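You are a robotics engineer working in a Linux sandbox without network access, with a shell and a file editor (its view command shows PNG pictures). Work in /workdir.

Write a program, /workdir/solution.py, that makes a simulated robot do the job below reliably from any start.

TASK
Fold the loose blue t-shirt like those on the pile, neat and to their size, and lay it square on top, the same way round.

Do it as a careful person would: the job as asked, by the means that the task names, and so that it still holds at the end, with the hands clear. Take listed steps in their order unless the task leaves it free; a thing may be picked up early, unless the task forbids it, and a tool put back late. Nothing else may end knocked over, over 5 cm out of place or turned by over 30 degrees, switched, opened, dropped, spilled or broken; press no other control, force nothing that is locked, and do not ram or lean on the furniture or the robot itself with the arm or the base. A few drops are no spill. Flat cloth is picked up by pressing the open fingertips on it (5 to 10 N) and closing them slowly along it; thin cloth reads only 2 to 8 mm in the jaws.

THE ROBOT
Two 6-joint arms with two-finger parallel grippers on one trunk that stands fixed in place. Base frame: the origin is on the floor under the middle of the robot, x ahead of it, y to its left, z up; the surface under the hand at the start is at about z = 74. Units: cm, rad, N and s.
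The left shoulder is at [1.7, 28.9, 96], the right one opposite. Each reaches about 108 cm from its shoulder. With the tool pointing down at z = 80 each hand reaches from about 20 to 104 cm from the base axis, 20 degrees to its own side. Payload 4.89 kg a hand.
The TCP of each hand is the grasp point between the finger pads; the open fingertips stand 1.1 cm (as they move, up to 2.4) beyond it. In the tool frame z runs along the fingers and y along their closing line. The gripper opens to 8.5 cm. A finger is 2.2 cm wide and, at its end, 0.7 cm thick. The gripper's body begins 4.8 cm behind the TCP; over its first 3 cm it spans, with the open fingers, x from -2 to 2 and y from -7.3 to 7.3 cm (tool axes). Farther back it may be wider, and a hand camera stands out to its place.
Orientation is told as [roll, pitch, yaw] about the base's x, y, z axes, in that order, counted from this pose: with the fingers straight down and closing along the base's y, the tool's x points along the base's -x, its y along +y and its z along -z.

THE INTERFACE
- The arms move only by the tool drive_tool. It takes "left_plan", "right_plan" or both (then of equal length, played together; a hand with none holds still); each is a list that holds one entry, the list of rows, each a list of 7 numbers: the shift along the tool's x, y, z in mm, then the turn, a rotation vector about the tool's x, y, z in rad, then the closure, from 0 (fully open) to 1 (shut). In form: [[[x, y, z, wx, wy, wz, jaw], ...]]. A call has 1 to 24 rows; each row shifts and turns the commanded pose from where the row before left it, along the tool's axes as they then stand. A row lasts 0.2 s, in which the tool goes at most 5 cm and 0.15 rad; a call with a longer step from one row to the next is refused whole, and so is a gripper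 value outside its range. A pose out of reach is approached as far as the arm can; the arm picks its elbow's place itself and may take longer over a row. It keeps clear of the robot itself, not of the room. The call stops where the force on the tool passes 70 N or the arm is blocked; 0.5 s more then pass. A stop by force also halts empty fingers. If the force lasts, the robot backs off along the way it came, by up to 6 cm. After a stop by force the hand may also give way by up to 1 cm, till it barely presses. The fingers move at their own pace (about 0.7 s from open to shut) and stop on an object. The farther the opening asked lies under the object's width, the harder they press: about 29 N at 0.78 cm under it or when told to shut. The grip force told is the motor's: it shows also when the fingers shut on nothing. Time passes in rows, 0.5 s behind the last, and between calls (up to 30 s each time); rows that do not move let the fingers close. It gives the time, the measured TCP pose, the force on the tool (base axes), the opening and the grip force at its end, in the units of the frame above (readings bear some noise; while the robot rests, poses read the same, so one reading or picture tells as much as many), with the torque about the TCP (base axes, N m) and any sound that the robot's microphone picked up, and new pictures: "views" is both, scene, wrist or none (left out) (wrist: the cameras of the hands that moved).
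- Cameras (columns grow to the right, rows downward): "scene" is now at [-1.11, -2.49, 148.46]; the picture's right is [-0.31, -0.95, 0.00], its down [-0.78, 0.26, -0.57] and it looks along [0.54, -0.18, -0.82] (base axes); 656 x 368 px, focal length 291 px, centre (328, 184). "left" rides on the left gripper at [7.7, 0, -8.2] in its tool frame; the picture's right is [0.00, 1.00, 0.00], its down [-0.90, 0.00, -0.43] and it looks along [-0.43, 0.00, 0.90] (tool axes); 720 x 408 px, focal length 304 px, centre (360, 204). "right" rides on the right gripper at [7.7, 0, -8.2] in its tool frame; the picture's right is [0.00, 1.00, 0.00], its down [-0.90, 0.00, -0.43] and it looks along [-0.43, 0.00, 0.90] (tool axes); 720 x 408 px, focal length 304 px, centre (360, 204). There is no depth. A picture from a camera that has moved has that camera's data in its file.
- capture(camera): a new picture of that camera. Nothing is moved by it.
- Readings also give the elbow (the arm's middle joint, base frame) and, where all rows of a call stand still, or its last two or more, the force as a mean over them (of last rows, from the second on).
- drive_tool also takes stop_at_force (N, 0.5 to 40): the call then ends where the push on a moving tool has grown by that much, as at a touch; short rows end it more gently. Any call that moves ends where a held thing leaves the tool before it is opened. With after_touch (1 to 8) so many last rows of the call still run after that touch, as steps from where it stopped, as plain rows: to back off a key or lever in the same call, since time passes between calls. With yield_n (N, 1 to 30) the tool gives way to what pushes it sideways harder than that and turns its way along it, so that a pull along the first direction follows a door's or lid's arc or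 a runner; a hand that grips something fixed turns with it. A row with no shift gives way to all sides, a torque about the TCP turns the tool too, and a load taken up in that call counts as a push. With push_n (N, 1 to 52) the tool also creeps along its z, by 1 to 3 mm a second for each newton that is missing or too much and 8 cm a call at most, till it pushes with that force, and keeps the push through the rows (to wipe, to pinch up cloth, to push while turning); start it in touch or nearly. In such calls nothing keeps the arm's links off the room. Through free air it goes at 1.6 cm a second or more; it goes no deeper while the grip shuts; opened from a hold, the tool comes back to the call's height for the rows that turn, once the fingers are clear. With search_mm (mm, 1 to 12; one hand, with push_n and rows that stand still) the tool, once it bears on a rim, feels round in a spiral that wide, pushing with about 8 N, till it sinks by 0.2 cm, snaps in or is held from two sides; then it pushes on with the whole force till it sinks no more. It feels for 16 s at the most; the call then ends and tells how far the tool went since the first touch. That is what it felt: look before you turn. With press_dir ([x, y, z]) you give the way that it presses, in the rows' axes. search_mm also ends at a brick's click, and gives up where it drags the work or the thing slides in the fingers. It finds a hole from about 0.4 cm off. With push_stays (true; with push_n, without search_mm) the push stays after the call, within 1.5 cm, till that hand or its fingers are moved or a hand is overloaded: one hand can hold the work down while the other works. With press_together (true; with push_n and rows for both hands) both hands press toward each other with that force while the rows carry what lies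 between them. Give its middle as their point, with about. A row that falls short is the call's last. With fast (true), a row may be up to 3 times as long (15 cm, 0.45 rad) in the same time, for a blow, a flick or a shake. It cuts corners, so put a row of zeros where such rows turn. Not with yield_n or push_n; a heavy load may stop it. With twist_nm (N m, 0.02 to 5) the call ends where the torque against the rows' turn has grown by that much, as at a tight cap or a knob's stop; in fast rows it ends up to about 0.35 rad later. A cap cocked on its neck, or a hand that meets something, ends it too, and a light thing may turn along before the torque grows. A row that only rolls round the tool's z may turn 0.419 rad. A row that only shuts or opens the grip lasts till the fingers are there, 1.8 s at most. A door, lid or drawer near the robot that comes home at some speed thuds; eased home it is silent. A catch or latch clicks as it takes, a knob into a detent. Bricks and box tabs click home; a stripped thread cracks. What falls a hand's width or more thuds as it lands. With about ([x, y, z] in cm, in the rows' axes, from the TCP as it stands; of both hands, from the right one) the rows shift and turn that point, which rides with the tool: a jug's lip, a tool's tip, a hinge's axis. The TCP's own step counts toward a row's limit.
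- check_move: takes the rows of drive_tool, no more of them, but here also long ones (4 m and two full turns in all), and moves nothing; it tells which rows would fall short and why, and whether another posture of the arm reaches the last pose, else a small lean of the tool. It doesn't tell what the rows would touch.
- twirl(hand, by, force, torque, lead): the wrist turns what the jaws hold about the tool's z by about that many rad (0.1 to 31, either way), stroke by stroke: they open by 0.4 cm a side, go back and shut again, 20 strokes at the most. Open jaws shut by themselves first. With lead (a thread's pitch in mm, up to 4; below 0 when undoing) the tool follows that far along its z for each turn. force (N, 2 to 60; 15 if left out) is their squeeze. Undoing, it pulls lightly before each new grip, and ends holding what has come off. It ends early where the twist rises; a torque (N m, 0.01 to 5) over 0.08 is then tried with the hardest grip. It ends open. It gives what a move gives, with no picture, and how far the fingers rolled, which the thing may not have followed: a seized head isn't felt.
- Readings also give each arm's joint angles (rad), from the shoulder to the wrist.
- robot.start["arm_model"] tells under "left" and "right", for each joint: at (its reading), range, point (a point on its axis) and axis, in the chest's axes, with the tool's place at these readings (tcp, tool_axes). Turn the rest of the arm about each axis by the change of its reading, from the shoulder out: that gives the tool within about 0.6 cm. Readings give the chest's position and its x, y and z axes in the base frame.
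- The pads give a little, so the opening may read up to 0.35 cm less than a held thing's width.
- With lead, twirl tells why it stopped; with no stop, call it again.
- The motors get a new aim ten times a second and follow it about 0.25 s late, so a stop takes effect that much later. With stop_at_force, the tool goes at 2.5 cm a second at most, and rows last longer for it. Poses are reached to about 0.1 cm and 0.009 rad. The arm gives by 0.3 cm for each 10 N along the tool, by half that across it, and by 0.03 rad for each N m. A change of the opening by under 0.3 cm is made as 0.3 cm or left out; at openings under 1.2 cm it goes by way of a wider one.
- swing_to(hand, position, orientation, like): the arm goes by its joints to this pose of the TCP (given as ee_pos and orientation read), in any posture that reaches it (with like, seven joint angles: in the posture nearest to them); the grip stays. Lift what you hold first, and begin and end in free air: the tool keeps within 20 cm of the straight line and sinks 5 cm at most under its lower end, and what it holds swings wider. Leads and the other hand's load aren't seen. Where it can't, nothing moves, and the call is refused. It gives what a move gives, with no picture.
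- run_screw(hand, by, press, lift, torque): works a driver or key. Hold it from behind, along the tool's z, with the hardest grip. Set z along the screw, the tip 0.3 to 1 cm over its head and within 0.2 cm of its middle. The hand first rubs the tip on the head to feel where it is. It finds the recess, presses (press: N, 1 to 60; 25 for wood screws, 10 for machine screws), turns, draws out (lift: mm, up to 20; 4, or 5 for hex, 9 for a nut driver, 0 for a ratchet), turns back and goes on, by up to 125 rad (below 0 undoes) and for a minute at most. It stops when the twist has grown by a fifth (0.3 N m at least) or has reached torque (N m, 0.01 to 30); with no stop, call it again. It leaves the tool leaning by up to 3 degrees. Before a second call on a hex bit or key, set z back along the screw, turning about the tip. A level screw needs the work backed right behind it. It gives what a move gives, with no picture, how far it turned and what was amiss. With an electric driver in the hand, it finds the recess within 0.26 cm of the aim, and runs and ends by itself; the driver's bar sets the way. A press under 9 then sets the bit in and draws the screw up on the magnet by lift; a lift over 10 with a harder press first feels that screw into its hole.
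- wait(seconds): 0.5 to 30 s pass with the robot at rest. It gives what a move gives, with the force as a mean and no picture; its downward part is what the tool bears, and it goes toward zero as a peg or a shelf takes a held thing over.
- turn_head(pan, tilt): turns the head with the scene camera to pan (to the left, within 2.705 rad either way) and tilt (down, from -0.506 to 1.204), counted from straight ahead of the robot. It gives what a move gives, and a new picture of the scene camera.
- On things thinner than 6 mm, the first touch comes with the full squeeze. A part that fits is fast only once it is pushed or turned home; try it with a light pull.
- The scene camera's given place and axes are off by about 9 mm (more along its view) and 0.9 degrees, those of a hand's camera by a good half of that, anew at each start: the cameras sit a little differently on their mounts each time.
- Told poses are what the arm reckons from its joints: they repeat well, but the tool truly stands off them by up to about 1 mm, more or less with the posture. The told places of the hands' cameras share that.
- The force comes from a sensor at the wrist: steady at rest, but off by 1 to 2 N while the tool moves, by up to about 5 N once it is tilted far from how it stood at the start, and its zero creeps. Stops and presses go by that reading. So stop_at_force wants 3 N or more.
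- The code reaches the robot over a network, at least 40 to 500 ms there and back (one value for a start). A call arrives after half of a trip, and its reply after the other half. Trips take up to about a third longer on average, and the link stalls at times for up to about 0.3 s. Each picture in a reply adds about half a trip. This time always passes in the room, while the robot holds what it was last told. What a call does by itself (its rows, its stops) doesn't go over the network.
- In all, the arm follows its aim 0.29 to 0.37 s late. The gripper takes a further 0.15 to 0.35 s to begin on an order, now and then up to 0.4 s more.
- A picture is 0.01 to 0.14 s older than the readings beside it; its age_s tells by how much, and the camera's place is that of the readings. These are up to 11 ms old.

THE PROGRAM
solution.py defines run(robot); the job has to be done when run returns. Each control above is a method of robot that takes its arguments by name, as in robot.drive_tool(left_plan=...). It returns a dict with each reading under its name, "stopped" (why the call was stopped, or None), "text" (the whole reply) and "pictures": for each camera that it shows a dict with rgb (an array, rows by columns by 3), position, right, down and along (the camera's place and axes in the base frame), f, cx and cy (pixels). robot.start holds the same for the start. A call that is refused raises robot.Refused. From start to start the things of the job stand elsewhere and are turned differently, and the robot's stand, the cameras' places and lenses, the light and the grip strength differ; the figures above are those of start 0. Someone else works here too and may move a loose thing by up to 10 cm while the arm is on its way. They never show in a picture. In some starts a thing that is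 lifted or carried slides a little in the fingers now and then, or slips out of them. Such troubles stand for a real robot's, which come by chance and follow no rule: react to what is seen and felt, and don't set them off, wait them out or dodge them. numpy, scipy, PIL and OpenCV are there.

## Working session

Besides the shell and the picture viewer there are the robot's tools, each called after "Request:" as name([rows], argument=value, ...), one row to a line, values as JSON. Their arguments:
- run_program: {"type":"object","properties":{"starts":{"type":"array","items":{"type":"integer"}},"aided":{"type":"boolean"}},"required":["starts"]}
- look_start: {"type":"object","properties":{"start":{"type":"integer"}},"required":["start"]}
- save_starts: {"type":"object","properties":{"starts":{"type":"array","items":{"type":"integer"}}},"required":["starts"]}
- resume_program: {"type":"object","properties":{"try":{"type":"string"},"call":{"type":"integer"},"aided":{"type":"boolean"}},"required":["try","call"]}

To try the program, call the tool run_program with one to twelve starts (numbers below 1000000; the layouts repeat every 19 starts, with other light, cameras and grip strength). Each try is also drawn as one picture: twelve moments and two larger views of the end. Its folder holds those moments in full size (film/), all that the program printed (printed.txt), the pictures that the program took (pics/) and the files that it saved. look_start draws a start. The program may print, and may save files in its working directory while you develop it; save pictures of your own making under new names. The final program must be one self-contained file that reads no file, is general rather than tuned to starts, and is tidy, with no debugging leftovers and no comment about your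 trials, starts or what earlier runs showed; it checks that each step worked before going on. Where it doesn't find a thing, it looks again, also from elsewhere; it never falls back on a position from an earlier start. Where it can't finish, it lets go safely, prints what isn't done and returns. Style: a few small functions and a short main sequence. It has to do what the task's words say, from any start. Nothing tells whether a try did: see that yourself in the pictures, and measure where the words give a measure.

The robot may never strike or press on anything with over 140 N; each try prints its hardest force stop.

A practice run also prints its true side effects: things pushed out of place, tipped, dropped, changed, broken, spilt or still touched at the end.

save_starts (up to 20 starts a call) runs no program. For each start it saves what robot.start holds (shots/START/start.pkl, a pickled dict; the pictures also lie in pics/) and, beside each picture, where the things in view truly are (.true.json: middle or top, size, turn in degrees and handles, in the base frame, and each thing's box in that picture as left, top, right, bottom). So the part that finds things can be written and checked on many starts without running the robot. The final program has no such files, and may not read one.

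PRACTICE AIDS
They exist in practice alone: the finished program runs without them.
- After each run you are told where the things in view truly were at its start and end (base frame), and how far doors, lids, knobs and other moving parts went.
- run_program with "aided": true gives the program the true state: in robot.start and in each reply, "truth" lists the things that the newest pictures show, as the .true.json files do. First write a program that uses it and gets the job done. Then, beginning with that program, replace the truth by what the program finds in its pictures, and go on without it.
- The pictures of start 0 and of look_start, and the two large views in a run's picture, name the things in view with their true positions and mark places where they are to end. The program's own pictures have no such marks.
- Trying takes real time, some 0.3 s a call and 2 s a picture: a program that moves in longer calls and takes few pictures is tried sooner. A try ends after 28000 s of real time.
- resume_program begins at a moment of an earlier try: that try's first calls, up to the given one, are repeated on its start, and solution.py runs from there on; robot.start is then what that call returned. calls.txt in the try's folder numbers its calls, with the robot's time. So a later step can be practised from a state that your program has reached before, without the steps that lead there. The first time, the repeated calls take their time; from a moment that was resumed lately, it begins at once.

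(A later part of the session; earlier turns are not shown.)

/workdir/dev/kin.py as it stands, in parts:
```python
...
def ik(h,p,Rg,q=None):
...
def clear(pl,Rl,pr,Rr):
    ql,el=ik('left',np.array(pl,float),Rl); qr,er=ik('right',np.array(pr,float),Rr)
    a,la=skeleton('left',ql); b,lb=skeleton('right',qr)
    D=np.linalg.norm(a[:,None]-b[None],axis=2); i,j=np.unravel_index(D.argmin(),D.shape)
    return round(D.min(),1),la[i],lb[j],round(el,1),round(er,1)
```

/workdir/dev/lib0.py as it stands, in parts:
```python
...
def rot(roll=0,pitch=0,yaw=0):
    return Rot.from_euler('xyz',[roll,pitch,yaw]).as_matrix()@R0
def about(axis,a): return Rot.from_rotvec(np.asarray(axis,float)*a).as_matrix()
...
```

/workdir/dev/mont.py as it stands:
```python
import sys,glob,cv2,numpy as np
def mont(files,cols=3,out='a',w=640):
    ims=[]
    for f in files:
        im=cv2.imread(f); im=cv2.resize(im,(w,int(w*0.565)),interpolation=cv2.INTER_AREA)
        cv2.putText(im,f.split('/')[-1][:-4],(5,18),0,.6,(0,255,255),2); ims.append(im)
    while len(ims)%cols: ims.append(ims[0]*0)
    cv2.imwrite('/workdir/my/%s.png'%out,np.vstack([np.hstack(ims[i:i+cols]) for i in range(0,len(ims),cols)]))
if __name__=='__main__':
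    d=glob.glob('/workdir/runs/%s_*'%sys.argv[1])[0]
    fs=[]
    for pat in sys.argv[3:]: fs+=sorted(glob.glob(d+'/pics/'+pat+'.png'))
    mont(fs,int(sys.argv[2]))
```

Request:
run_program(starts=[6,10,8,18,1,7], aided=true)

```text
start 6: the program ran to its end; ended at 82 s after 20 calls; force stops 0; side effects: none; picture: runs/006_start6/film.png
truly, at the start (base frame, cm): blue t-shirt middle [58.7, 3.5, 74.2], its own corners (two of the hem, then the upper outer ends) [[30.2, 17.5, 74.2], [35.9, -18.5, 74.3], [75.5, -21.6, 74.3], [66.9, 32.6, 74.3]], the middle of its top edge [80.8, 7.0, 74.2], 100% lying open; folded blue t-shirt middle [44.1, -47.2, 77.1], turned -99.0 degrees; folded blue t-shirt middle [45.1, -47.7, 75.0], turned -102.0 degrees; puncture caddy middle [44.0, 48.5, 75.5], turned -90.0 degrees; caddy leaflet middle [78.9, 60.0, 87.3], turned -90.0 degrees
truly, at the end (base frame, cm): blue t-shirt middle [60.1, 11.9, 75.2], its own corners (two of the hem, then the upper outer ends) [[68.5, 24.9, 74.7], [71.5, 7.0, 74.8], [66.4, 14.4, 75.3], [64.5, 12.5, 74.5]], the middle of its top edge [72.5, 14.1, 74.2], 31% lying open; puncture caddy middle [44.0, 48.5, 75.5], turned -90.0 degrees
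5], [-0.5, -9.2, 75.4], [-1.4, 10.6, 74.2]]
11 park t=46.6/277 l p[ 49.9  25.  100. ] o[-0. -0. -0.] F[ 0.  -0.7  0.1] w2.61 | r p[35.9 -1.3 89.4] o[0.   0.   0.15] F[ 0.5  0.1 -0.2] w2.52
12 look t=49.6/280 l p[ 50.  25. 100.] o[-0.  0. -0.] F[ 0.  -0.6  0.2] w2.61 | r p[47.4  9.7 93.3] o[-0.09  0.27  1.07] F[-1.  -1.2 -0.2] w0.84
    > right hand out of reach, approached as far as the arm can: row 8 (row 8: the arm would meet the other arm; short by 2.0 cm and 0.122 rad)
TRUTH top 76.1 open 0.55 neck [79.4 13.9 74.2] own(u,v,z) [[-47.8, 4.5, 74.2], [-47.8, -3.2, 74.1], [-9.5, 5.6, 74.7], [-10.8, -4.1, 74.1]] corners [[-47.7, 10.7, 75.2], [-47.5, -9.9, 75.5], [-0.5, -9.2, 75.4], [-1.4, 10.6, 74.2]]
13  t=51.7/281 l p[ 50.  25. 100.] o[-0.  0. -0.] F[ 0.4 -0.4  0.3] w2.61 | r p[56.8  2.3 89.2] o[-0.   -0.01  1.72] F[0.3 0.3 0. ] w3.36
14 above t=55.4/287 l p[54.4 18.1 76.9] o[ 0.    0.   -1.41] F[0.1 0.  1.9] w3.89 | r p[56.8  2.2 76.9] o[0.   0.   1.73] F[ 0.5 -0.4  0.6] w3.68
15 pinch t=63.2/371 l p[54.5 18.  76.9] o[-0.01 -0.   -1.41] F[ 0.1 -0.2  7.3] w0.72 | r p[56.8  2.2 76.9] o[-0.    0.    1.73] F[ 0.3 -1.3  6.4] w0.72
16 lift t=67.6/441 l p[ 73.9  21.4 102.2] o[ 0.    0.01 -1.41] F[-0.1 -0.7 -0.9] w0.67 | r p[ 76.8   5.  101.9] o[0.01 0.   1.73] F[ 0.1  0.8 -0.6] w0.67
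17 lay t=72.4/505 l p[49.4 17.7 77.9] o[ 0.01 -0.   -1.42] F[ 1.  -0.7  0.9] w0.67 | r p[52.   1.3 77.9] o[-0.01  0.    1.72] F[1.1 1.1 1.1] w0.67
18 release t=75.4/521 l p[49.4 17.6 89.8] o[-0.    0.01 -1.41] F[ 0.2 -0.4  0. ] w2.55 | r p[52.   1.3 89.8] o[ 0.   -0.    1.73] F[ 0.   0.  -0.2] w2.55
TRUTH top 77.5 open 0.31 neck [72.5 14.1 74.2] own(u,v,z) [[-2.3, 11.3, 74.7], [-2.1, -6.9, 74.8], [-6.0, 1.2, 75.3], [-8.2, -0.3, 74.5]] corners [[-23.4, 9.6, 76.2], [-23.5, -11.2, 75.1], [0.0, -10.9, 76.9], [-2.1, 12.2, 75.6]]
19 park t=78.3/524 l p[50.  25.1 99.9] o[ 0. -0.  0.] F[ 0.1  0.1 -0.2] w2.55 | r p[52.   1.3 89.8] o[ 0.   -0.    1.73] F[ 0.2 -0.2 -0.3] w2.55
20 look t=82.0/527 l p[50.  25.1 99.9] o[ 0. -0.  0.] F[ 0.1 -0.2 -0.1] w2.55 | r p[65.8 12.  91.6] o[0.03 0.4  0.33] F[-2.5  0.8 -0.1] w0.29
    > right hand out of reach, approached as far as the arm can: row 11 (row 11: joint 3 at its end (1 is at the shoulder); short by 0.6 cm and 0.035 rad)
TRUTH top 77.5 open 0.31 neck [72.5 14.1 74.2] own(u,v,z) [[-2.3, 11.3, 74.7], [-2.1, -6.9, 74.8], [-6.0, 1.2, 75.3], [-8.2, -0.3, 74.5]] corners [[-23.4, 9.6, 76.2], [-23.5, -11.2, 75.1], [0.0, -10.9, 76.9], [-2.1, 12.2, 75.6]]

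start 10: the program ran to its end; ended at 80 s after 20 calls; force stops 0; side effects: none; picture: runs/006_start10/film.png
truly, at the start (base frame, cm): blue t-shirt middle [59.6, 0.0, 74.2], its own corners (two of the hem, then the upper outer ends) [[30.9, 13.6, 74.2], [37.1, -22.4, 74.3], [76.7, -24.9, 74.3], [67.4, 29.2, 74.3]], the middle of its top edge [81.7, 3.8, 74.2], 100% lying open; folded blue t-shirt middle [41.2, -40.5, 77.1], turned -90.0 degrees; folded blue t-shirt middle [42.1, -40.2, 75.0], turned -93.0 degrees; puncture caddy middle [44.0, 48.5, 75.5], turned -90.0 degrees
truly, at the end (base frame, cm): blue t-shirt middle [61.3, 8.3, 75.3], its own corners (two of the hem, then the upper outer ends) [[61.8, 22.4, 74.2], [72.4, 3.1, 74.5], [66.3, 10.2, 74.5], [68.3, 17.4, 74.3]], the middle of its top edge [73.3, 9.9, 74.2], 32% lying open; puncture caddy middle [44.0, 48.5, 75.5], turned -90.0 degrees
-10.4, 74.5], [-1.4, 9.6, 75.1]]
11 park t=45.3/364 l p[ 49.9  24.9 100. ] o[0.   0.   0.01] F[0.1 0.2 0.8] w2.55 | r p[37.  -5.5 89.4] o[ 0.   -0.    0.17] F[-0.1  0.  -0.5] w2.55
12 look t=48.5/367 l p[ 50.   24.9 100. ] o[0.   0.   0.01] F[0.  0.3 0.7] w2.55 | r p[49.6  8.2 93.8] o[-0.09  0.31  1.22] F[ 0.3  0.2 -0.8] w0.55
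    > right hand out of reach, approached as far as the arm can: row 9 (row 9: the arm would meet the other arm; short by 1.9 cm and 0.105 rad)
TRUTH top 76.2 open 0.54 neck [79.7 11.5 74.2] own(u,v,z) [[-47.8, 5.4, 74.2], [-47.3, -2.7, 74.1], [-9.5, 4.8, 74.5], [-10.8, -5.1, 74.1]] corners [[-47.6, 9.9, 75.3], [-47.3, -10.6, 74.4], [-0.6, -10.4, 74.5], [-1.4, 9.6, 75.1]]
13  t=50.3/368 l p[ 50.   24.9 100. ] o[0.   0.   0.01] F[-0.3 -0.2  0.7] w2.55 | r p[57.3 -0.4 89.2] o[ 0.   -0.    1.74] F[ 0.4 -0.5 -0.3] w2.53
14 above t=53.9/374 l p[54.5 15.2 77. ] o[ 0.   -0.   -1.41] F[0.1 0.2 2.2] w2.83 | r p[57.3 -0.5 76.9] o[-0.    0.    1.74] F[ 0.2 -0.9  1.4] w2.81
15 pinch t=61.2/453 l p[54.6 15.2 76.8] o[ 0.01 -0.01 -1.4 ] F[-0.2  0.3  7.2] w0.16 | r p[57.4 -0.5 76.9] o[-0.01 -0.01  1.74] F[0.3 0.4 6.7] w0.69
16 lift t=65.6/496 l p[ 74.3  19.  102.1] o[-0.   0.  -1.4] F[-0.7 -0.5 -0.1] w0.16 | r p[ 77.1   2.8 101.9] o[0.   0.   1.74] F[ 0.1 -0.4 -0.9] w0.64
17 lay t=70.3/530 l p[49.6 14.8 77.9] o[-0.01 -0.01 -1.4 ] F[ 0.4 -0.2  1.1] w0.16 | r p[52.4 -1.8 77.9] o[0.   0.   1.74] F[0.6 0.6 0.6] w0.64
18 release t=73.5/545 l p[49.6 14.7 89.8] o[ 0.    0.   -1.41] F[ 0.4  0.1 -0.4] w2.55 | r p[52.4 -1.8 89.8] o[0.   0.   1.74] F[ 0.6 -0.7 -0.4] w2.55
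TRUTH top 78.5 open 0.32 neck [73.3  9.9 74.2] own(u,v,z) [[-9.2, 14.3, 74.2], [-2.0, -6.5, 74.5], [-6.8, 1.5, 74.5], [-3.7, 8.2, 74.3]] corners [[-22.5, 10.1, 75.1], [-23.1, -10.5, 75.3], [-1.4, -12.0, 75.0], [-4.0, 15.3, 74.4]]
19 park t=76.4/547 l p[ 49.9  25.  100.1] o[ 0. -0.  0.] F[-0.3 -0.7  0.6] w2.55 | r p[52.4 -1.8 89.8] o[0.   0.   1.74] F[ 0.7 -0.7  0.2] w2.55
20 look t=80.2/550 l p[ 49.9  25.  100.1] o[ 0. -0.  0.] F[ 0.  -0.3  0. ] w2.55 | r p[67.8  8.7 92. ] o[0.02 0.43 0.23] F[ 0.   0.4 -0.1] w0.00
    > right hand out of reach, approached as far as the arm can: row 12 (row 12: joint 3 at its end (1 is at the shoulder); short by 0.7 cm and 0.052 rad)
TRUTH top 78.5 open 0.32 neck [73.3  9.9 74.2] own(u,v,z) [[-9.2, 14.3, 74.2], [-2.0, -6.5, 74.5], [-6.8, 1.5, 74.5], [-3.7, 8.2, 74.3]] corners [[-22.5, 10.1, 75.1], [-23.1, -10.5, 75.3], [-1.4, -12.0, 75.0], [-4.0, 15.3, 74.4]]

start 8: the program ran to its end; ended at 76 s after 20 calls; force stops 0; side effects: none; picture: runs/006_start8/film.png
truly, at the start (base frame, cm): blue t-shirt middle [55.8, 1.4, 74.2], its own corners (two of the hem, then the upper outer ends) [[28.3, 17.2, 74.2], [31.6, -19.1, 74.3], [70.9, -24.8, 74.3], [65.9, 29.9, 74.3]], the middle of its top edge [78.1, 3.4, 74.2], 100% lying open; folded blue t-shirt middle [52.6, -43.3, 77.1], turned -116.0 degrees; folded blue t-shirt middle [53.6, -42.9, 75.0], turned -119.0 degrees
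truly, at the end (base frame, cm): blue t-shirt middle [62.1, 11.3, 76.0], its own corners (two of the hem, then the upper outer ends) [[62.9, 19.2, 74.2], [67.5, 6.7, 74.2], [69.4, 4.5, 74.1], [67.4, 18.9, 74.5]], the middle of its top edge [73.4, 12.8, 75.7], 37% lying open; puncture caddy middle [44.0, 53.5, 75.5], turned -90.0 degrees
 75.0], [-0.9, -10.3, 75.0], [-1.0, 10.0, 74.8]]
11 park t=42.7/311 l p[50.1 25.  99.9] o[ 0.  0. -0.] F[0.4 0.  0.1] w2.59 | r p[32.8 -2.7 89.5] o[0.   0.   0.09] F[ 0.  -0.2  0. ] w2.56
12 look t=45.2/313 l p[50.1 25.  99.9] o[ 0.  0. -0.] F[-0.1  0.   0.1] w2.59 | r p[46.4  9.2 93.8] o[-0.08  0.3   1.1 ] F[ 0.2  0.  -0.3] w0.94
    > right hand out of reach, approached as far as the arm can: row 8 (row 8: the arm would meet the other arm; short by 0.3 cm and 0.017 rad)
TRUTH top 77.3 open 0.51 neck [77.4 10.7 74.2] own(u,v,z) [[-46.1, 3.0, 74.2], [-44.8, -1.4, 74.2], [-7.8, 4.0, 75.3], [-11.4, -2.9, 74.1]] corners [[-47.5, 9.5, 74.2], [-47.0, -9.4, 75.0], [-0.9, -10.3, 75.0], [-1.0, 10.0, 74.8]]
13  t=47.4/315 l p[50.1 25.  99.9] o[ 0.  0. -0.] F[ 0.2  0.1 -0.3] w2.59 | r p[54.1  0.6 89.2] o[ 0.   -0.    1.66] F[0.1 0.  0.5] w2.05
14 above t=52.7/329 l p[52.7 16.4 76.9] o[ 0.    0.   -1.48] F[0.2 0.4 0.7] w2.30 | r p[54.1  0.5 77. ] o[0.   0.   1.66] F[-0.1  0.   0.7] w2.30
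15 pinch t=55.7/354 l p[52.7 16.5 76.7] o[ 0.01 -0.   -1.48] F[-0.9  0.6  6.9] w0.22 | r p[54.2  0.5 76.6] o[-0.01  0.    1.66] F[-0.1  1.1  6.7] w0.14
16 lift t=60.1/385 l p[ 72.6  18.5 102. ] o[-0.   -0.   -1.49] F[ 0.   0.1 -0.3] w0.22 | r p[ 74.1   2.1 102. ] o[0.   0.   1.67] F[-0.5 -0.1 -0.2] w0.07
17 lay t=65.2/418 l p[47.7 16.4 77.9] o[-0.    0.01 -1.48] F[0.3 0.1 0.3] w0.22 | r p[49.2 -0.2 77.9] o[0.   0.   1.67] F[ 0.5 -0.1  0.6] w0.07
18 release t=68.8/434 l p[47.6 16.4 89.9] o[ 0.   -0.   -1.48] F[0.2 0.4 0.3] w2.59 | r p[49.2 -0.2 89.8] o[ 0.   -0.    1.66] F[-0.6  0.  -0.2] w2.56
TRUTH top 80.1 open 0.37 neck [73.4 12.8 75.7] own(u,v,z) [[-9.9, 7.3, 74.2], [-6.4, -5.5, 74.2], [-4.7, -7.9, 74.1], [-5.4, 6.6, 74.5]] corners [[-24.7, -10.0, 75.9], [-3.2, -16.8, 74.4], [1.1, 2.6, 74.8], [-24.2, 8.6, 75.4]]
19 park t=72.1/436 l p[ 50.  25. 100.] o[-0.01 -0.   -0.  ] F[ 0.1 -0.1 -0.4] w2.59 | r p[49.2 -0.2 89.8] o[ 0.   -0.    1.66] F[-0.1 -0.1  0. ] w2.56
20 look t=75.3/439 l p[ 50.   25.1 100. ] o[-0.01 -0.   -0.01] F[0.2 0.2 0.4] w2.59 | r p[66.7 11.3 91.8] o[0.03 0.41 0.23] F[-0.6  0.2  0.5] w0.00
    > right hand out of reach, approached as far as the arm can: row 12 (row 12: joint 3 at its end (1 is at the shoulder); short by 2.0 cm and 0.14 rad)
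TRUTH top 80.1 open 0.37 neck [73.4 12.8 75.7] own(u,v,z) [[-9.9, 7.3, 74.2], [-6.4, -5.5, 74.2], [-4.7, -7.9, 74.1], [-5.4, 6.6, 74.5]] corners [[-24.7, -10.0, 75.9], [-3.2, -16.8, 74.4], [1.1, 2.6, 74.8], [-24.2, 8.6, 75.4]]

start 18: the program ran to its end; ended at 82 s after 20 calls; force stops 0; side effects: none; picture: runs/006_start18/film.png
truly, at the start (base frame, cm): blue t-shirt middle [56.8, 2.5, 74.2], its own corners (two of the hem, then the upper outer ends) [[31.2, 21.3, 74.2], [30.4, -15.1, 74.3], [68.9, -25.2, 74.3], [70.1, 29.7, 74.3]], the middle of its top edge [79.2, 2.0, 74.2], 100% lying open; puncture caddy middle [44.0, 48.5, 75.5], turned -90.0 degrees; folded blue t-shirt middle [47.3, -50.4, 77.1], turned -96.0 degrees; folded blue t-shirt middle [48.3, -50.7, 75.0], turned -99.0 degrees; caddy leaflet middle [78.8, 60.0, 87.3], turned -90.0 degrees; glue tube middle [55.5, 66.0, 78.0], turned -90.0 degrees
truly, at the end (base frame, cm): blue t-shirt middle [61.7, 11.8, 76.4], its own corners (two of the hem, then the upper outer ends) [[56.4, 4.8, 74.2], [67.6, 10.1, 76.8], [67.4, 13.2, 75.7], [66.2, 6.5, 74.1]], the middle of its top edge [73.2, 10.3, 75.5], 21% lying open; puncture caddy middle [44.0, 48.5, 75.5], turned -90.0 degrees
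 [[-46.5, -2.8, 74.2], [-45.0, -6.2, 74.1], [-8.4, -4.5, 74.5], [-10.3, -10.6, 74.1]] corners [[-44.7, -10.2, 74.3], [1.3, -3.1, 78.0], [0.0, 3.9, 74.9], [-46.4, 3.9, 74.5]]
11 park t=46.3/309 l p[ 50.   24.9 100. ] o[ 0.   -0.01  0.  ] F[ 0.5 -0.3 -0.2] w2.60 | r p[ 33.4  13.3 100.8] o[-0.    0.01 -0.02] F[ 0.1 -0.4  1.3] w2.52
12 look t=47.5/310 l p[ 50.1  24.9 100. ] o[ 0.   -0.01  0.  ] F[ 0.4  0.1 -0.6] w2.60 | r p[37.9 15.4 99.8] o[-0.06  0.08  0.3 ] F[-0.2  0.3  0.6] w1.92
    > right hand out of reach, approached as far as the arm can: row 3 (row 3: the arm would meet the other arm; short by 1.0 cm and 0.07 rad)
TRUTH top 78.8 open 0.33 neck [78.2 16.1 76.4] own(u,v,z) [[-46.5, -2.8, 74.2], [-45.0, -6.2, 74.1], [-8.4, -4.5, 74.5], [-10.3, -10.6, 74.1]] corners [[-44.7, -10.2, 74.3], [1.3, -3.1, 78.0], [0.0, 3.9, 74.9], [-46.4, 3.9, 74.5]]
13  t=50.4/312 l p[ 50.1  24.8 100. ] o[ 0.   -0.01  0.  ] F[ 0.8  0.8 -0.7] w2.60 | r p[53.9  8.6 91.4] o[-0.    0.    1.55] F[-0.8  0.   0.7] w3.36
14 above t=54.3/319 l p[54.2 24.6 76.8] o[-0.    0.   -1.59] F[0.1 0.3 0.3] w3.80 | r p[53.9  8.7 77. ] o[ 0.01 -0.    1.55] F[-0.4 -0.3  0.5] w3.68
15 pinch t=62.3/377 l p[54.2 24.6 76.4] o[ 0.    0.   -1.59] F[1.3 0.8 7.1] w0.12 | r p[53.9  8.8 76.8] o[ 0.01 -0.01  1.54] F[-0.7 -0.7  7.2] w0.44
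16 lift t=67.4/416 l p[ 74.4  24.6 102. ] o[-0.01  0.   -1.59] F[ 0.1  0.3 -0.2] w0.00 | r p[ 73.8   8.1 102.3] o[-0.    0.01  1.55] F[-0.8  0.3 -0.5] w0.40
17 lay t=72.0/454 l p[48.1 25.1 77.6] o[ 0.51 -0.01 -1.59] F[-0.1  1.1  1.5] w0.00 | r p[47.8  8.4 77.6] o[-0.51  0.    1.55] F[ 1.2 -1.3  1.2] w0.40
18 release t=75.1/467 l p[48.2 25.  89.6] o[ 0.   0.  -1.6] F[ 0.1  0.8 -0.6] w2.60 | r p[47.8  8.4 89.6] o[0.   0.   1.55] F[ 0.   0.2 -0.2] w2.60
TRUTH top 80.4 open 0.21 neck [73.2 10.3 75.5] own(u,v,z) [[-16.7, -5.9, 74.2], [-5.6, -0.3, 76.8], [-5.9, 2.8, 75.7], [-6.9, -4.0, 74.1]] corners [[-25.5, -2.1, 76.2], [-3.6, -7.1, 74.2], [2.8, 9.1, 74.6], [-22.0, 4.8, 75.8]]
19 park t=78.2/469 l p[50.  25.  99.9] o[-0.  0.  0.] F[ 0.   0.  -0.4] w2.60 | r p[47.8  8.4 89.6] o[0.   0.   1.55] F[0.  0.2 0.1] w2.60
20 look t=82.0/473 l p[50.  25.  99.9] o[-0.  0.  0.] F[ 0.   0.4 -0.7] w2.60 | r p[68.1 10.3 91.9] o[ 0.01  0.44 -0.02] F[-0.6  0.   1.1] w0.00
TRUTH top 80.4 open 0.21 neck [73.2 10.3 75.5] own(u,v,z) [[-16.7, -5.9, 74.2], [-5.6, -0.3, 76.8], [-5.9, 2.8, 75.7], [-6.9, -4.0, 74.1]] corners [[-25.5, -2.1, 76.2], [-3.6, -7.1, 74.2], [2.8, 9.1, 74.6], [-22.0, 4.8, 75.8]]

start 1: the program ran to its end; ended at 88 s after 20 calls; force stops 0; side effects: none; picture: runs/006_start1/film.png
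truly, at the start (base frame, cm): blue t-shirt middle [56.3, -4.0, 74.2], its own corners (two of the hem, then the upper outer ends) [[27.1, 8.5, 74.2], [34.6, -27.2, 74.3], [74.3, -28.3, 74.3], [63.0, 25.5, 74.3]], the middle of its top edge [78.2, 0.6, 74.2], 100% lying open; folded blue t-shirt middle [41.0, -47.1, 77.1], turned -100.0 degrees; folded blue t-shirt middle [42.0, -47.5, 75.0], turned -103.0 degrees; caddy leaflet middle [78.9, 60.0, 87.3], turned -90.0 degrees; puncture caddy middle [44.0, 48.5, 75.5], turned -90.0 degrees; glue tube middle [55.5, 66.0, 78.0], turned -90.0 degrees
truly, at the end (base frame, cm): blue t-shirt middle [59.3, 4.5, 75.5], its own corners (two of the hem, then the upper outer ends) [[65.0, 19.3, 74.9], [68.8, -2.0, 74.3], [65.5, 6.9, 74.6], [66.1, 13.9, 74.1]], the middle of its top edge [71.5, 3.6, 74.4], 32% lying open; puncture caddy middle [44.0, 48.5, 75.5], turned -90.0 degrees
5.3, 74.2], [-47.3, -3.1, 74.2], [-9.7, 7.2, 74.5], [-11.7, -3.8, 74.1]] corners [[-47.6, 10.8, 74.2], [-45.6, -9.2, 74.1], [-0.4, -9.3, 74.4], [-1.4, 10.1, 74.5]]
11 park t=48.0/432 l p[50.  25.  99.9] o[-0.01  0.    0.  ] F[-0.4 -0.5 -0.1] w2.56 | r p[ 33.8 -11.1  89.1] o[0.   0.01 0.21] F[-0.1 -0.4 -0.2] w2.56
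12 look t=51.8/436 l p[ 50.  25. 100.] o[-0.01  0.    0.  ] F[-0.3 -0.2  0.2] w2.56 | r p[49.4  6.9 95.1] o[-0.05  0.38  1.53] F[ 0.  -1.1  0.9] w0.28
    > right hand out of reach, approached as far as the arm can: row 11 (row 11: the arm would meet the other arm; short by 1.8 cm and 0.105 rad)
TRUTH top 76.3 open 0.53 neck [76.5  8.  74.2] own(u,v,z) [[-48.0, 5.3, 74.2], [-47.3, -3.1, 74.2], [-9.7, 7.2, 74.5], [-11.7, -3.8, 74.1]] corners [[-47.6, 10.8, 74.2], [-45.6, -9.2, 74.1], [-0.4, -9.3, 74.4], [-1.4, 10.1, 74.5]]
13  t=53.8/437 l p[ 50.  25. 100.] o[-0.01  0.    0.  ] F[ 0.1 -0.7  0.3] w2.56 | r p[54.6 -4.8 89.2] o[-0.   -0.    1.78] F[-0.3 -0.5  0.2] w2.56
14 above t=57.6/444 l p[51.4 10.9 77. ] o[ 0.    0.   -1.36] F[-0.4  0.4  1.8] w2.88 | r p[54.7 -4.8 77. ] o[-0.    0.    1.78] F[ 0.1 -0.6  1. ] w2.88
15 pinch t=66.5/506 l p[51.4 10.9 76.9] o[-0.   -0.   -1.36] F[-0.5  0.2  7.3] w0.16 | r p[54.6 -4.8 76.8] o[-0.    0.    1.77] F[ 0.  -0.7  7.4] w0.44
16 lift t=71.2/568 l p[ 70.6  15.2 102.2] o[ 0.    0.01 -1.36] F[ 0.  -0.8  0.2] w0.16 | r p[ 74.3  -0.8 102.1] o[0.01 0.01 1.77] F[-5.5 -1.1 -0.3] w0.36
17 lay t=76.5/635 l p[45.2  9.9 77.6] o[ 0.5  -0.   -1.37] F[ 0.3 -0.9  1.1] w0.12 | r p[48.8 -6.4 77.6] o[-0.51 -0.    1.78] F[ 1.4 -2.   3.2] w0.32
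18 release t=80.4/648 l p[45.2  9.9 89.6] o[ 0.   -0.   -1.37] F[-0.1  0.1  0. ] w2.52 | r p[48.8 -6.4 89.5] o[0.01 0.01 1.78] F[-0.2 -0.4 -0.5] w2.52
TRUTH top 78.7 open 0.32 neck [71.5  3.6 74.4] own(u,v,z) [[-3.1, 16.7, 74.9], [-3.8, -4.9, 74.3], [-5.2, 4.5, 74.6], [-3.2, 11.2, 74.1]] corners [[-23.1, 12.3, 75.9], [-23.7, -6.1, 75.7], [-1.4, -9.1, 76.3], [-3.1, 18.6, 77.3]]
19 park t=83.8/650 l p[ 49.9  25.  100.1] o[-0. -0.  0.] F[ 0.  -0.1  0. ] w2.52 | r p[48.8 -6.4 89.5] o[0.01 0.01 1.78] F[-0.2 -0.3 -0.6] w2.52
20 look t=87.9/652 l p[ 49.9  25.  100.1] o[ 0. -0.  0.] F[ 0.1 -0.3  0.3] w2.52 | r p[66.6  2.5 92.1] o[-0.    0.44  0.2 ] F[-1.3  1.6 -0.2] w0.00
TRUTH top 78.7 open 0.32 neck [71.5  3.6 74.4] own(u,v,z) [[-3.1, 16.7, 74.9], [-3.8, -4.9, 74.3], [-5.2, 4.5, 74.6], [-3.2, 11.2, 74.1]] corners [[-23.1, 12.3, 75.9], [-23.7, -6.1, 75.7], [-1.4, -9.1, 76.3], [-3.1, 18.6, 77.3]]

start 7: the program ran to its end; ended at 81 s after 20 calls; force stops 0; side effects: none; picture: runs/006_start7/film.png
truly, at the start (base frame, cm): blue t-shirt middle [51.7, -5.6, 74.2], its own corners (two of the hem, then the upper outer ends) [[24.5, 10.7, 74.2], [27.2, -25.7, 74.3], [66.4, -32.0, 74.3], [62.3, 22.7, 74.3]], the middle of its top edge [74.0, -4.0, 74.2], 100% lying open; folded blue t-shirt middle [43.2, -47.0, 77.1], turned -94.0 degrees; folded blue t-shirt middle [44.1, -47.0, 75.0], turned -96.0 degrees
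truly, at the end (base frame, cm): blue t-shirt middle [55.3, 3.3, 75.2], its own corners (two of the hem, then the upper outer ends) [[62.4, 17.8, 74.2], [66.6, -2.7, 74.5], [61.0, 3.9, 74.5], [64.1, 12.6, 75.5]], the middle of its top edge [66.8, 3.6, 74.2], 32% lying open; puncture caddy middle [44.0, 48.5, 75.5], turned -90.0 degrees
(u,v,z) [[-48.2, 6.5, 74.2], [-47.8, -1.6, 74.1], [-9.8, 7.2, 74.5], [-11.1, -4.4, 74.1]] corners [[-47.6, 11.0, 74.3], [-47.6, -9.6, 74.2], [-0.4, -9.3, 74.6], [-1.4, 10.1, 74.9]]
11 park t=45.5/398 l p[ 50.1  25.  100. ] o[-0.  0.  0.] F[-0.1  0.1 -0.4] w2.57 | r p[28.7 -9.2 89.4] o[0.   0.   0.07] F[ 0.  -0.4  0. ] w2.57
12 look t=49.1/402 l p[ 50.1  25.  100. ] o[0.   0.01 0.  ] F[ 0.3  0.4 -0.1] w2.57 | r p[47.3  6.6 95.2] o[-0.04  0.41  1.46] F[ 0.3 -0.4 -0.2] w0.29
    > right hand out of reach, approached as far as the arm can: row 11 (row 11: the arm would meet the other arm; short by 0.7 cm and 0.035 rad)
TRUTH top 76.3 open 0.53 neck [73.4  3.3 74.2] own(u,v,z) [[-48.2, 6.5, 74.2], [-47.8, -1.6, 74.1], [-9.8, 7.2, 74.5], [-11.1, -4.4, 74.1]] corners [[-47.6, 11.0, 74.3], [-47.6, -9.6, 74.2], [-0.4, -9.3, 74.6], [-1.4, 10.1, 74.9]]
13  t=50.9/403 l p[ 50.1  25.  100. ] o[0.   0.01 0.  ] F[ 0.1  0.3 -0.5] w2.57 | r p[50.  -6.3 89.1] o[-0.   -0.01  1.65] F[ 0.1 -0.1 -0.1] w2.57
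14 above t=54.7/410 l p[48.8  9.5 77. ] o[ 0.  -0.  -1.5] F[0.1 0.  2.3] w2.88 | r p[49.9 -6.5 77. ] o[0.   0.   1.64] F[ 0.1 -0.2  1.6] w2.83
15 pinch t=62.5/484 l p[48.8  9.4 76.8] o[ 0.01 -0.   -1.51] F[-0.5  0.9  7.3] w0.19 | r p[50.  -6.5 76.8] o[-0.   -0.    1.64] F[-0.3  1.   7.2] w0.48
16 lift t=67.0/517 l p[ 68.8  11.4 102. ] o[-0.  -0.  -1.5] F[ 0.3 -1.2 -1.2] w0.19 | r p[ 70.   -5.3 102.1] o[ 0.01 -0.    1.64] F[-0.5  1.6 -0.4] w0.43
17 lay t=71.8/550 l p[43.2  9.5 77.9] o[ 0.25  0.01 -1.5 ] F[ 1.  -1.6  0.4] w0.19 | r p[44.5 -7.2 77.8] o[-0.26  0.    1.64] F[0.2 0.9 1.3] w0.43
18 release t=74.9/566 l p[43.1  9.5 89.9] o[ 0.  -0.  -1.5] F[ 0.3 -0.3 -0.2] w2.59 | r p[44.5 -7.2 89.8] o[ 0.   -0.    1.64] F[ 0.2 -0.2 -0.2] w2.57
TRUTH top 78.1 open 0.32 neck [66.8  3.6 74.2] own(u,v,z) [[-3.4, 14.5, 74.2], [-0.7, -6.3, 74.5], [-5.8, 0.7, 74.5], [-2.0, 9.2, 75.5]] corners [[-22.6, 9.8, 76.5], [-22.9, -10.6, 75.9], [0.2, -10.7, 76.2], [-2.8, 14.6, 77.2]]
19 park t=78.0/568 l p[ 50.  25. 100.] o[-0.01 -0.    0.  ] F[-0.6 -0.2 -0.1] w2.59 | r p[44.5 -7.2 89.8] o[ 0.   -0.    1.64] F[ 0.2 -0.2 -0.3] w2.57
20 look t=81.3/571 l p[ 50.  25. 100.] o[-0. -0. -0.] F[-0.3 -0.3  0. ] w2.59 | r p[61.8  3.2 91.9] o[-0.01  0.44  0.07] F[ 0.2  0.4 -0.9] w0.00
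TRUTH top 78.1 open 0.32 neck [66.8  3.6 74.2] own(u,v,z) [[-3.4, 14.5, 74.2], [-0.7, -6.3, 74.5], [-5.8, 0.7, 74.5], [-2.0, 9.2, 75.5]] corners [[-22.6, 9.8, 76.5], [-22.9, -10.6, 75.9], [0.2, -10.7, 76.2], [-2.8, 14.6, 77.2]]
```

```bash
cd /workdir; ls runs
```

```text
002_start0
003_start0
004_start0
005_start0
005_start10
005_start6
006_start1
006_start10
006_start18
006_start6
006_start7
006_start8
```

```bash
cd /workdir; ls runs/006_start6/pics | grep png | tr '\n' ' '; for s in 6 10 8 18 1 7; do grep -E "^(2|7) pinch|^(4|9) lay|VAR" runs/006_start$s/printed.txt | sed -E 's/p\[[^]]*\] o\[[^]]*\] F\[[^]]*\]//g' | tr '\n' ' '; echo; grep TRUTH runs/006_start$s/printed.txt | head -1; done; cd dev; python3 -c "
from mont import *
r='/workdir/runs/006_start'
S=('6','10','8','18','1','7')
mont([sorted(glob.glob(r+s+'/pics/*right.png'))[-1] for s in S],3,w=520)"
```

```text
000_left.png 000_right.png 000_scene.png 007_left.png 007_right.png 012_left.png 012_right.png 013_left.png 013_right.png 015_left.png 015_right.png 018_right.png 024_left.png 024_right.png 024_scene.png 025_left.png 025_right.png 025_scene.png 026_left.png 026_right.png 029_right.png 029_scene.png VAR 0.6 0 2 pinch t=11.8/66 l  w0.52 | r  w0.49 4 lay t=19.6/125 l  w0.49 | r  w0.43 7 pinch t=32.8/202 l  w0.41 | r  w0.52 9 lay t=40.8/258 l  w0.41 | r  w0.32 
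TRUTH top 76.1 open 0.78 neck [79.3 16.3 74.2] own(u,v,z) [[-48.0, 2.5, 74.2], [-48.2, -18.0, 74.2], [-9.6, -27.4, 74.3], [-10.9, -5.3, 74.1]] corners [[-48.0, 9.3, 74.5], [-48.2, -18.0, 74.2], [-9.6, -27.4, 74.3], [-0.9, 9.3, 75.2]]
VAR 0.7 0 2 pinch t=11.5/70 l  w0.48 | r  w0.37 4 lay t=19.0/162 l  w0.44 | r  w0.21 7 pinch t=31.2/243 l  w0.39 | r  w0.44 9 lay t=39.1/341 l  w0.37 | r  w0.44 
TRUTH top 76.3 open 0.79 neck [80.2 12.8 74.2] own(u,v,z) [[-48.2, 4.8, 74.2], [-47.8, -18.9, 74.3], [-8.9, -27.6, 74.2], [-11.1, -5.5, 74.1]] corners [[-47.7, 10.3, 74.7], [-47.8, -18.9, 74.3], [-8.9, -27.6, 74.2], [-1.0, 9.4, 75.2]]
VAR 0.76 0 2 pinch t=10.4/62 l  w0.36 | r  w0.25 4 lay t=18.1/125 l  w0.32 | r  w0.22 7 pinch t=27.6/169 l  w0.32 | r  w0.14 9 lay t=35.7/289 l  w0.32 | r  w0.14 
TRUTH top 77.3 open 0.75 neck [77.3 12.1 74.2] own(u,v,z) [[-47.2, 2.7, 74.2], [-45.7, -18.5, 74.7], [-9.8, -27.1, 74.2], [-11.2, -3.2, 74.1]] corners [[-47.7, 9.3, 75.3], [-45.7, -18.5, 74.7], [-9.8, -27.1, 74.2], [-0.9, 9.1, 75.6]]
VAR 0.6 0.5 2 pinch t=16.5/107 l  w0.40 | r  w0.40 4 lay t=23.9/155 l  w0.40 | r  w0.40 7 pinch t=37.3/238 l  w0.28 | r  w0.44 9 lay t=41.2/284 l  w0.28 | r  w0.44 
TRUTH top 76.0 open 0.78 neck [79.1 11.7 74.2] own(u,v,z) [[-48.0, 2.0, 74.2], [-47.9, -18.4, 74.2], [-9.3, -27.6, 74.3], [-11.2, -5.5, 74.1]] corners [[-47.9, -18.4, 74.2], [-9.3, -27.6, 74.3], [-1.0, 9.4, 74.9], [-47.7, 9.0, 75.3]]
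VAR 0.7 0.5 2 pinch t=10.9/82 l  w0.40 | r  w0.28 4 lay t=18.9/180 l  w0.36 | r  w0.24 7 pinch t=32.5/266 l  w0.28 | r  w0.36 9 lay t=41.2/398 l  w0.28 | r  w0.16 
TRUTH top 76.1 open 0.78 neck [75.9  9.9 74.2] own(u,v,z) [[-48.0, 3.5, 74.2], [-47.5, -19.2, 74.2], [-8.7, -27.6, 74.2], [-11.3, -4.6, 74.1]] corners [[-47.6, 9.2, 74.2], [-47.5, -19.2, 74.2], [-8.7, -27.6, 74.2], [-1.3, 9.5, 74.6]]
VAR 0.7 0.25 2 pinch t=11.4/74 l  w0.48 | r  w0.19 4 lay t=19.1/154 l  w0.31 | r  w0.19 7 pinch t=31.8/237 l  w0.43 | r  w0.36 9 lay t=39.8/373 l  w0.29 | r  w0.36 
TRUTH top 76.1 open 0.79 neck [73.3  5.4 74.2] own(u,v,z) [[-48.3, 4.5, 74.2], [-47.9, -18.9, 74.3], [-9.0, -27.6, 74.2], [-10.8, -5.3, 74.1]] corners [[-47.9, 10.2, 74.3], [-47.9, -18.9, 74.3], [-9.0, -27.6, 74.2], [-1.1, 9.3, 74.8]]
```

View /workdir/my/a.png

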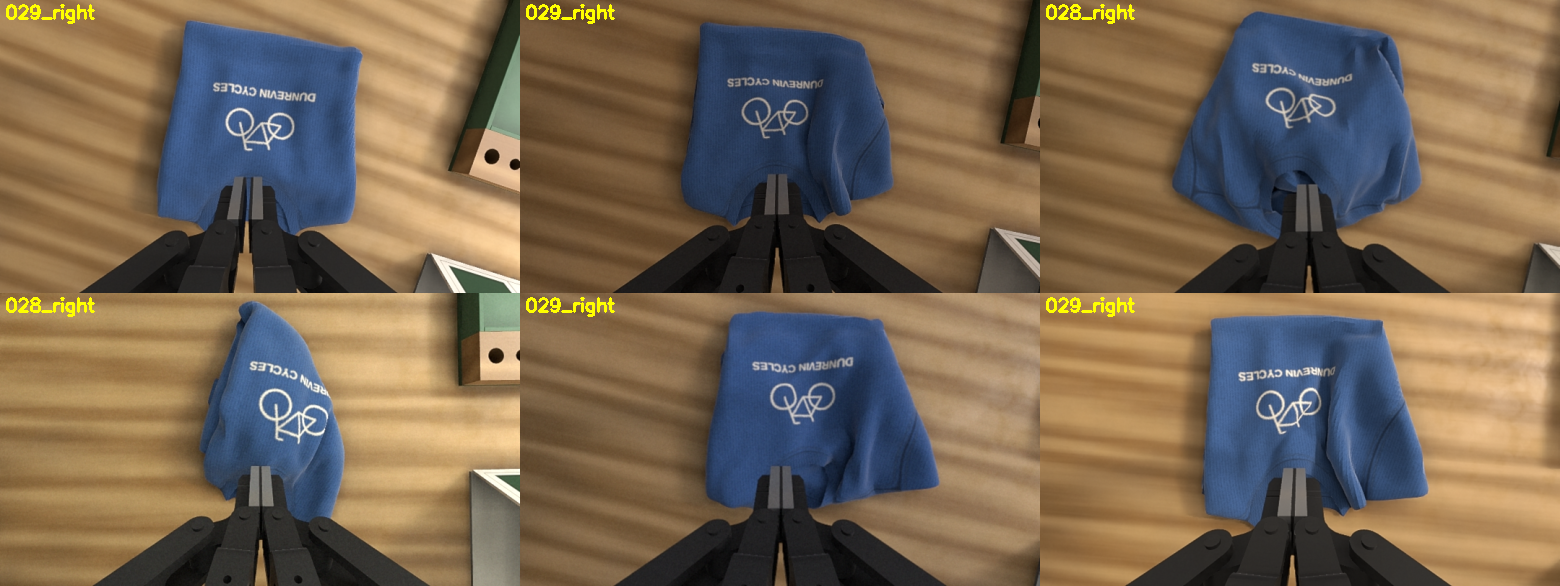

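```bash
cd /workdir; grep -E "^ +>" runs/006_start18/printed.txt | cut -c1-160; python3 dev/mont.py 006_start6 3 2>/dev/null; cd dev; python3 -c "
from mont import *
r='/workdir/runs/006_start6/pics/'
mont([r+n+'.png' for n in ('018_right','024_left','024_right','025_left','025_right','026_left')],3,w=600)"
```

```text
    > right hand out of reach, approached as far as the arm can: row 11 (row 11: the arm would meet the other arm; short by 0.4 cm and 0.0 rad)
    > right hand out of reach, approached as far as the arm can: row 1 (row 1: the arm would meet the other arm; short by 1.2 cm and 0.0 rad)
    > right hand out of reach, approached as far as the arm can: row 6 (row 6: the arm would meet the other arm; short by 0.4 cm and 0.0 rad)
    > right hand out of reach, approached as far as the arm can: row 3 (row 3: the arm would meet the other arm; short by 1.0 cm and 0.07 rad)
```

View /workdir/my/a.png

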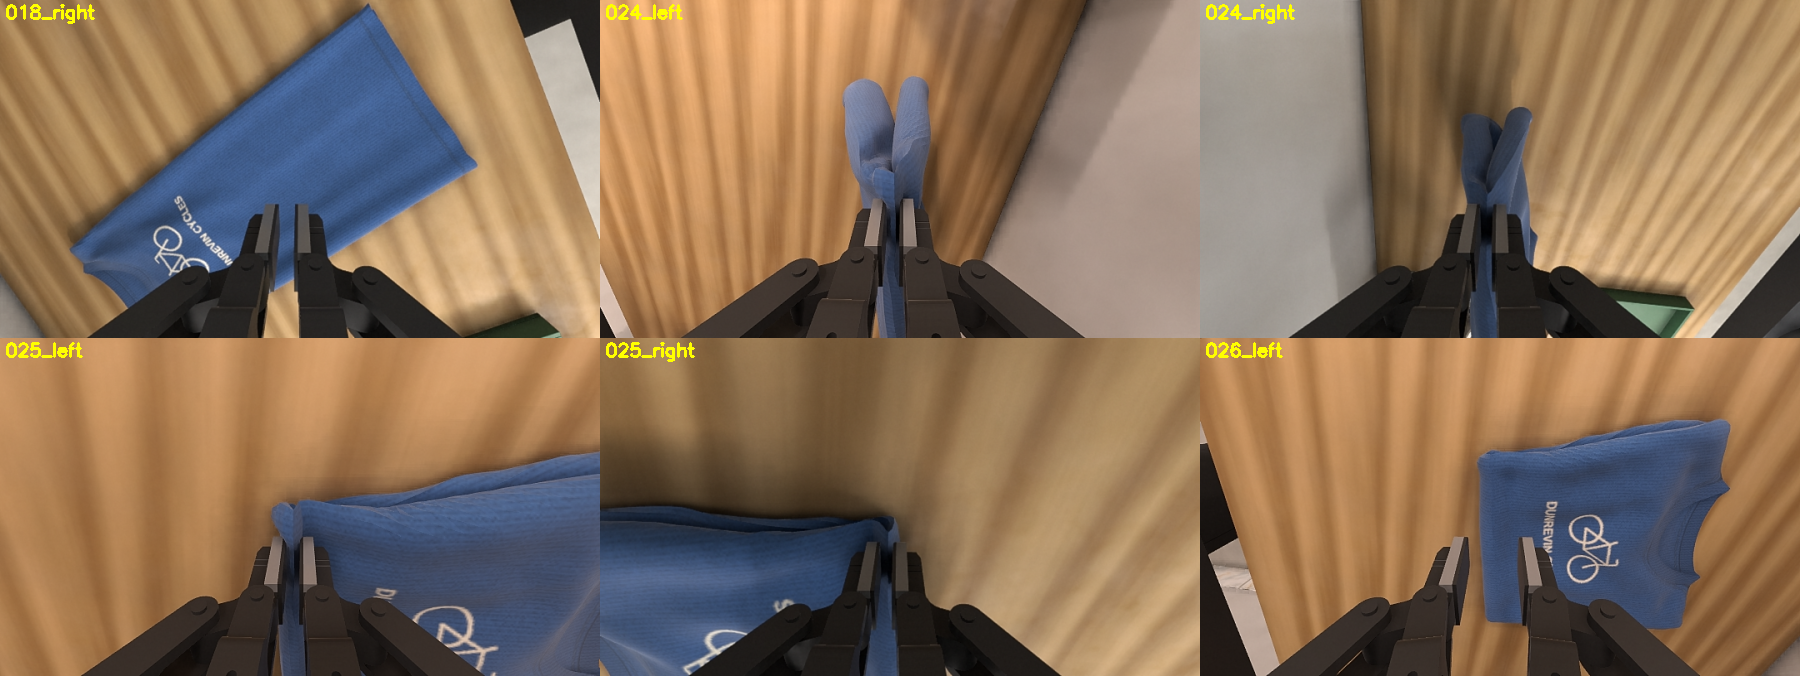

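```bash
cd /workdir/dev; cat > reach.py <<'EOF'
from kin import *
from lib0 import rot,about,Z
import json
for s in range(19):
    t=json.load(open(f'../shots/{s}/pics/000_scene.true.json'))['things']
    p=[x for x in t if x['name'].startswith('folded')][0]
    c=np.array(p['centre']); c[2]=0; th=np.radians(p['yaw']+90); u=np.array([np.cos(th),np.sin(th),0]); v=np.cross(Z,u)
    out=[]
    for du,z in ((12.5,102.5),(0,91),(-11,79)):
        tl=c+u*du+v*8+Z*z; tr=tl-16*v
        d=np.array([6,42,0])-tl; d[2]=0; D=np.linalg.norm(d); d/=D
        res=None
        for a in np.arange(0,1.3,0.087):
            R=about(np.cross(Z,d),a)@rot(0,0,th+np.pi/2)
            q,e=ik('left',tl-R[:,2]*2.4,R)
            if e<0.05 and q[3]>0.2:
                res=(round(D),round(np.degrees(a)),float(clear(tl-R[:,2]*2.4,R,tr+Z*2.4,rot(0,0,th+np.pi/2))[0]),round(float(q[6]),1));break
        out.append(res or round(D))
    print(s,round(np.degrees(th)),out,flush=True)
EOF
python3 reach.py
```

```text
0 24 [(95, 20, 12.4, 2.9), (95, 15, 11.3, 3.0), 95]
1 -10 [(97, 25, 12.6, 2.3), (89, 0, 8.3, 2.4), (83, 0, 8.3, 2.5)]
2 18 [(87, 5, 9.3, 2.7), (85, 0, 8.3, 2.9), (85, 0, 7.7, 3.0)]
3 1 [(102, 35, 14.8, 2.4), (96, 15, 11.0, 2.5), (91, 0, 8.3, 2.6)]
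4 32 [(89, 10, 10.3, 3.0), 89, 91]
5 25 [(87, 5, 9.3, 2.8), (85, 0, 8.3, 2.9), (85, 0, 8.3, 3.0)]
6 -9 [(98, 25, 12.5, 2.3), (90, 5, 9.1, 2.4), (85, 0, 8.3, 2.5)]
7 -4 [(96, 25, 12.8, 2.4), (89, 0, 8.3, 2.5), (85, 0, 8.3, 2.6)]
8 -26 [(104, 40, 13.6, 1.9), (93, 10, 9.4, 2.0), (84, 0, 8.3, 2.0)]
9 -10 [(98, 25, 12.2, 2.2), (89, 0, 8.3, 2.2), (82, 0, 8.3, 2.3)]
10 0 [(88, 10, 10.0, 2.4), (82, 0, 8.3, 2.5), (78, 0, 8.3, 2.7)]
11 -20 [(101, 35, 12.9, 1.9), (90, 5, 8.9, 2.0), (81, 0, 8.3, 2.0)]
12 14 [(105, 45, 17.6, 2.8), (103, 30, 14.6, 2.9), (101, 25, 10.4, 3.0)]
13 -17 [(106, 45, 15.6, 2.2), (97, 15, 10.6, 2.2), (89, 0, 8.3, 2.3)]
14 5 [(98, 25, 12.8, 2.4), (91, 5, 9.2, 2.5), (86, 0, 8.3, 2.6)]
15 2 [(94, 20, 12.1, 2.5), (89, 0, 8.3, 2.7), (86, 0, 6.5, 2.8)]
16 3 [(92, 15, 11.0, 2.5), (87, 0, 8.3, 2.6), (84, 0, 8.3, 2.8)]
17 12 [(98, 30, 14.4, 2.7), (95, 15, 11.3, 2.8), (94, 5, 9.3, 2.9)]
18 -6 [(102, 35, 14.6, 2.3), (94, 10, 10.0, 2.4), (89, 0, 8.3, 2.5)]
```

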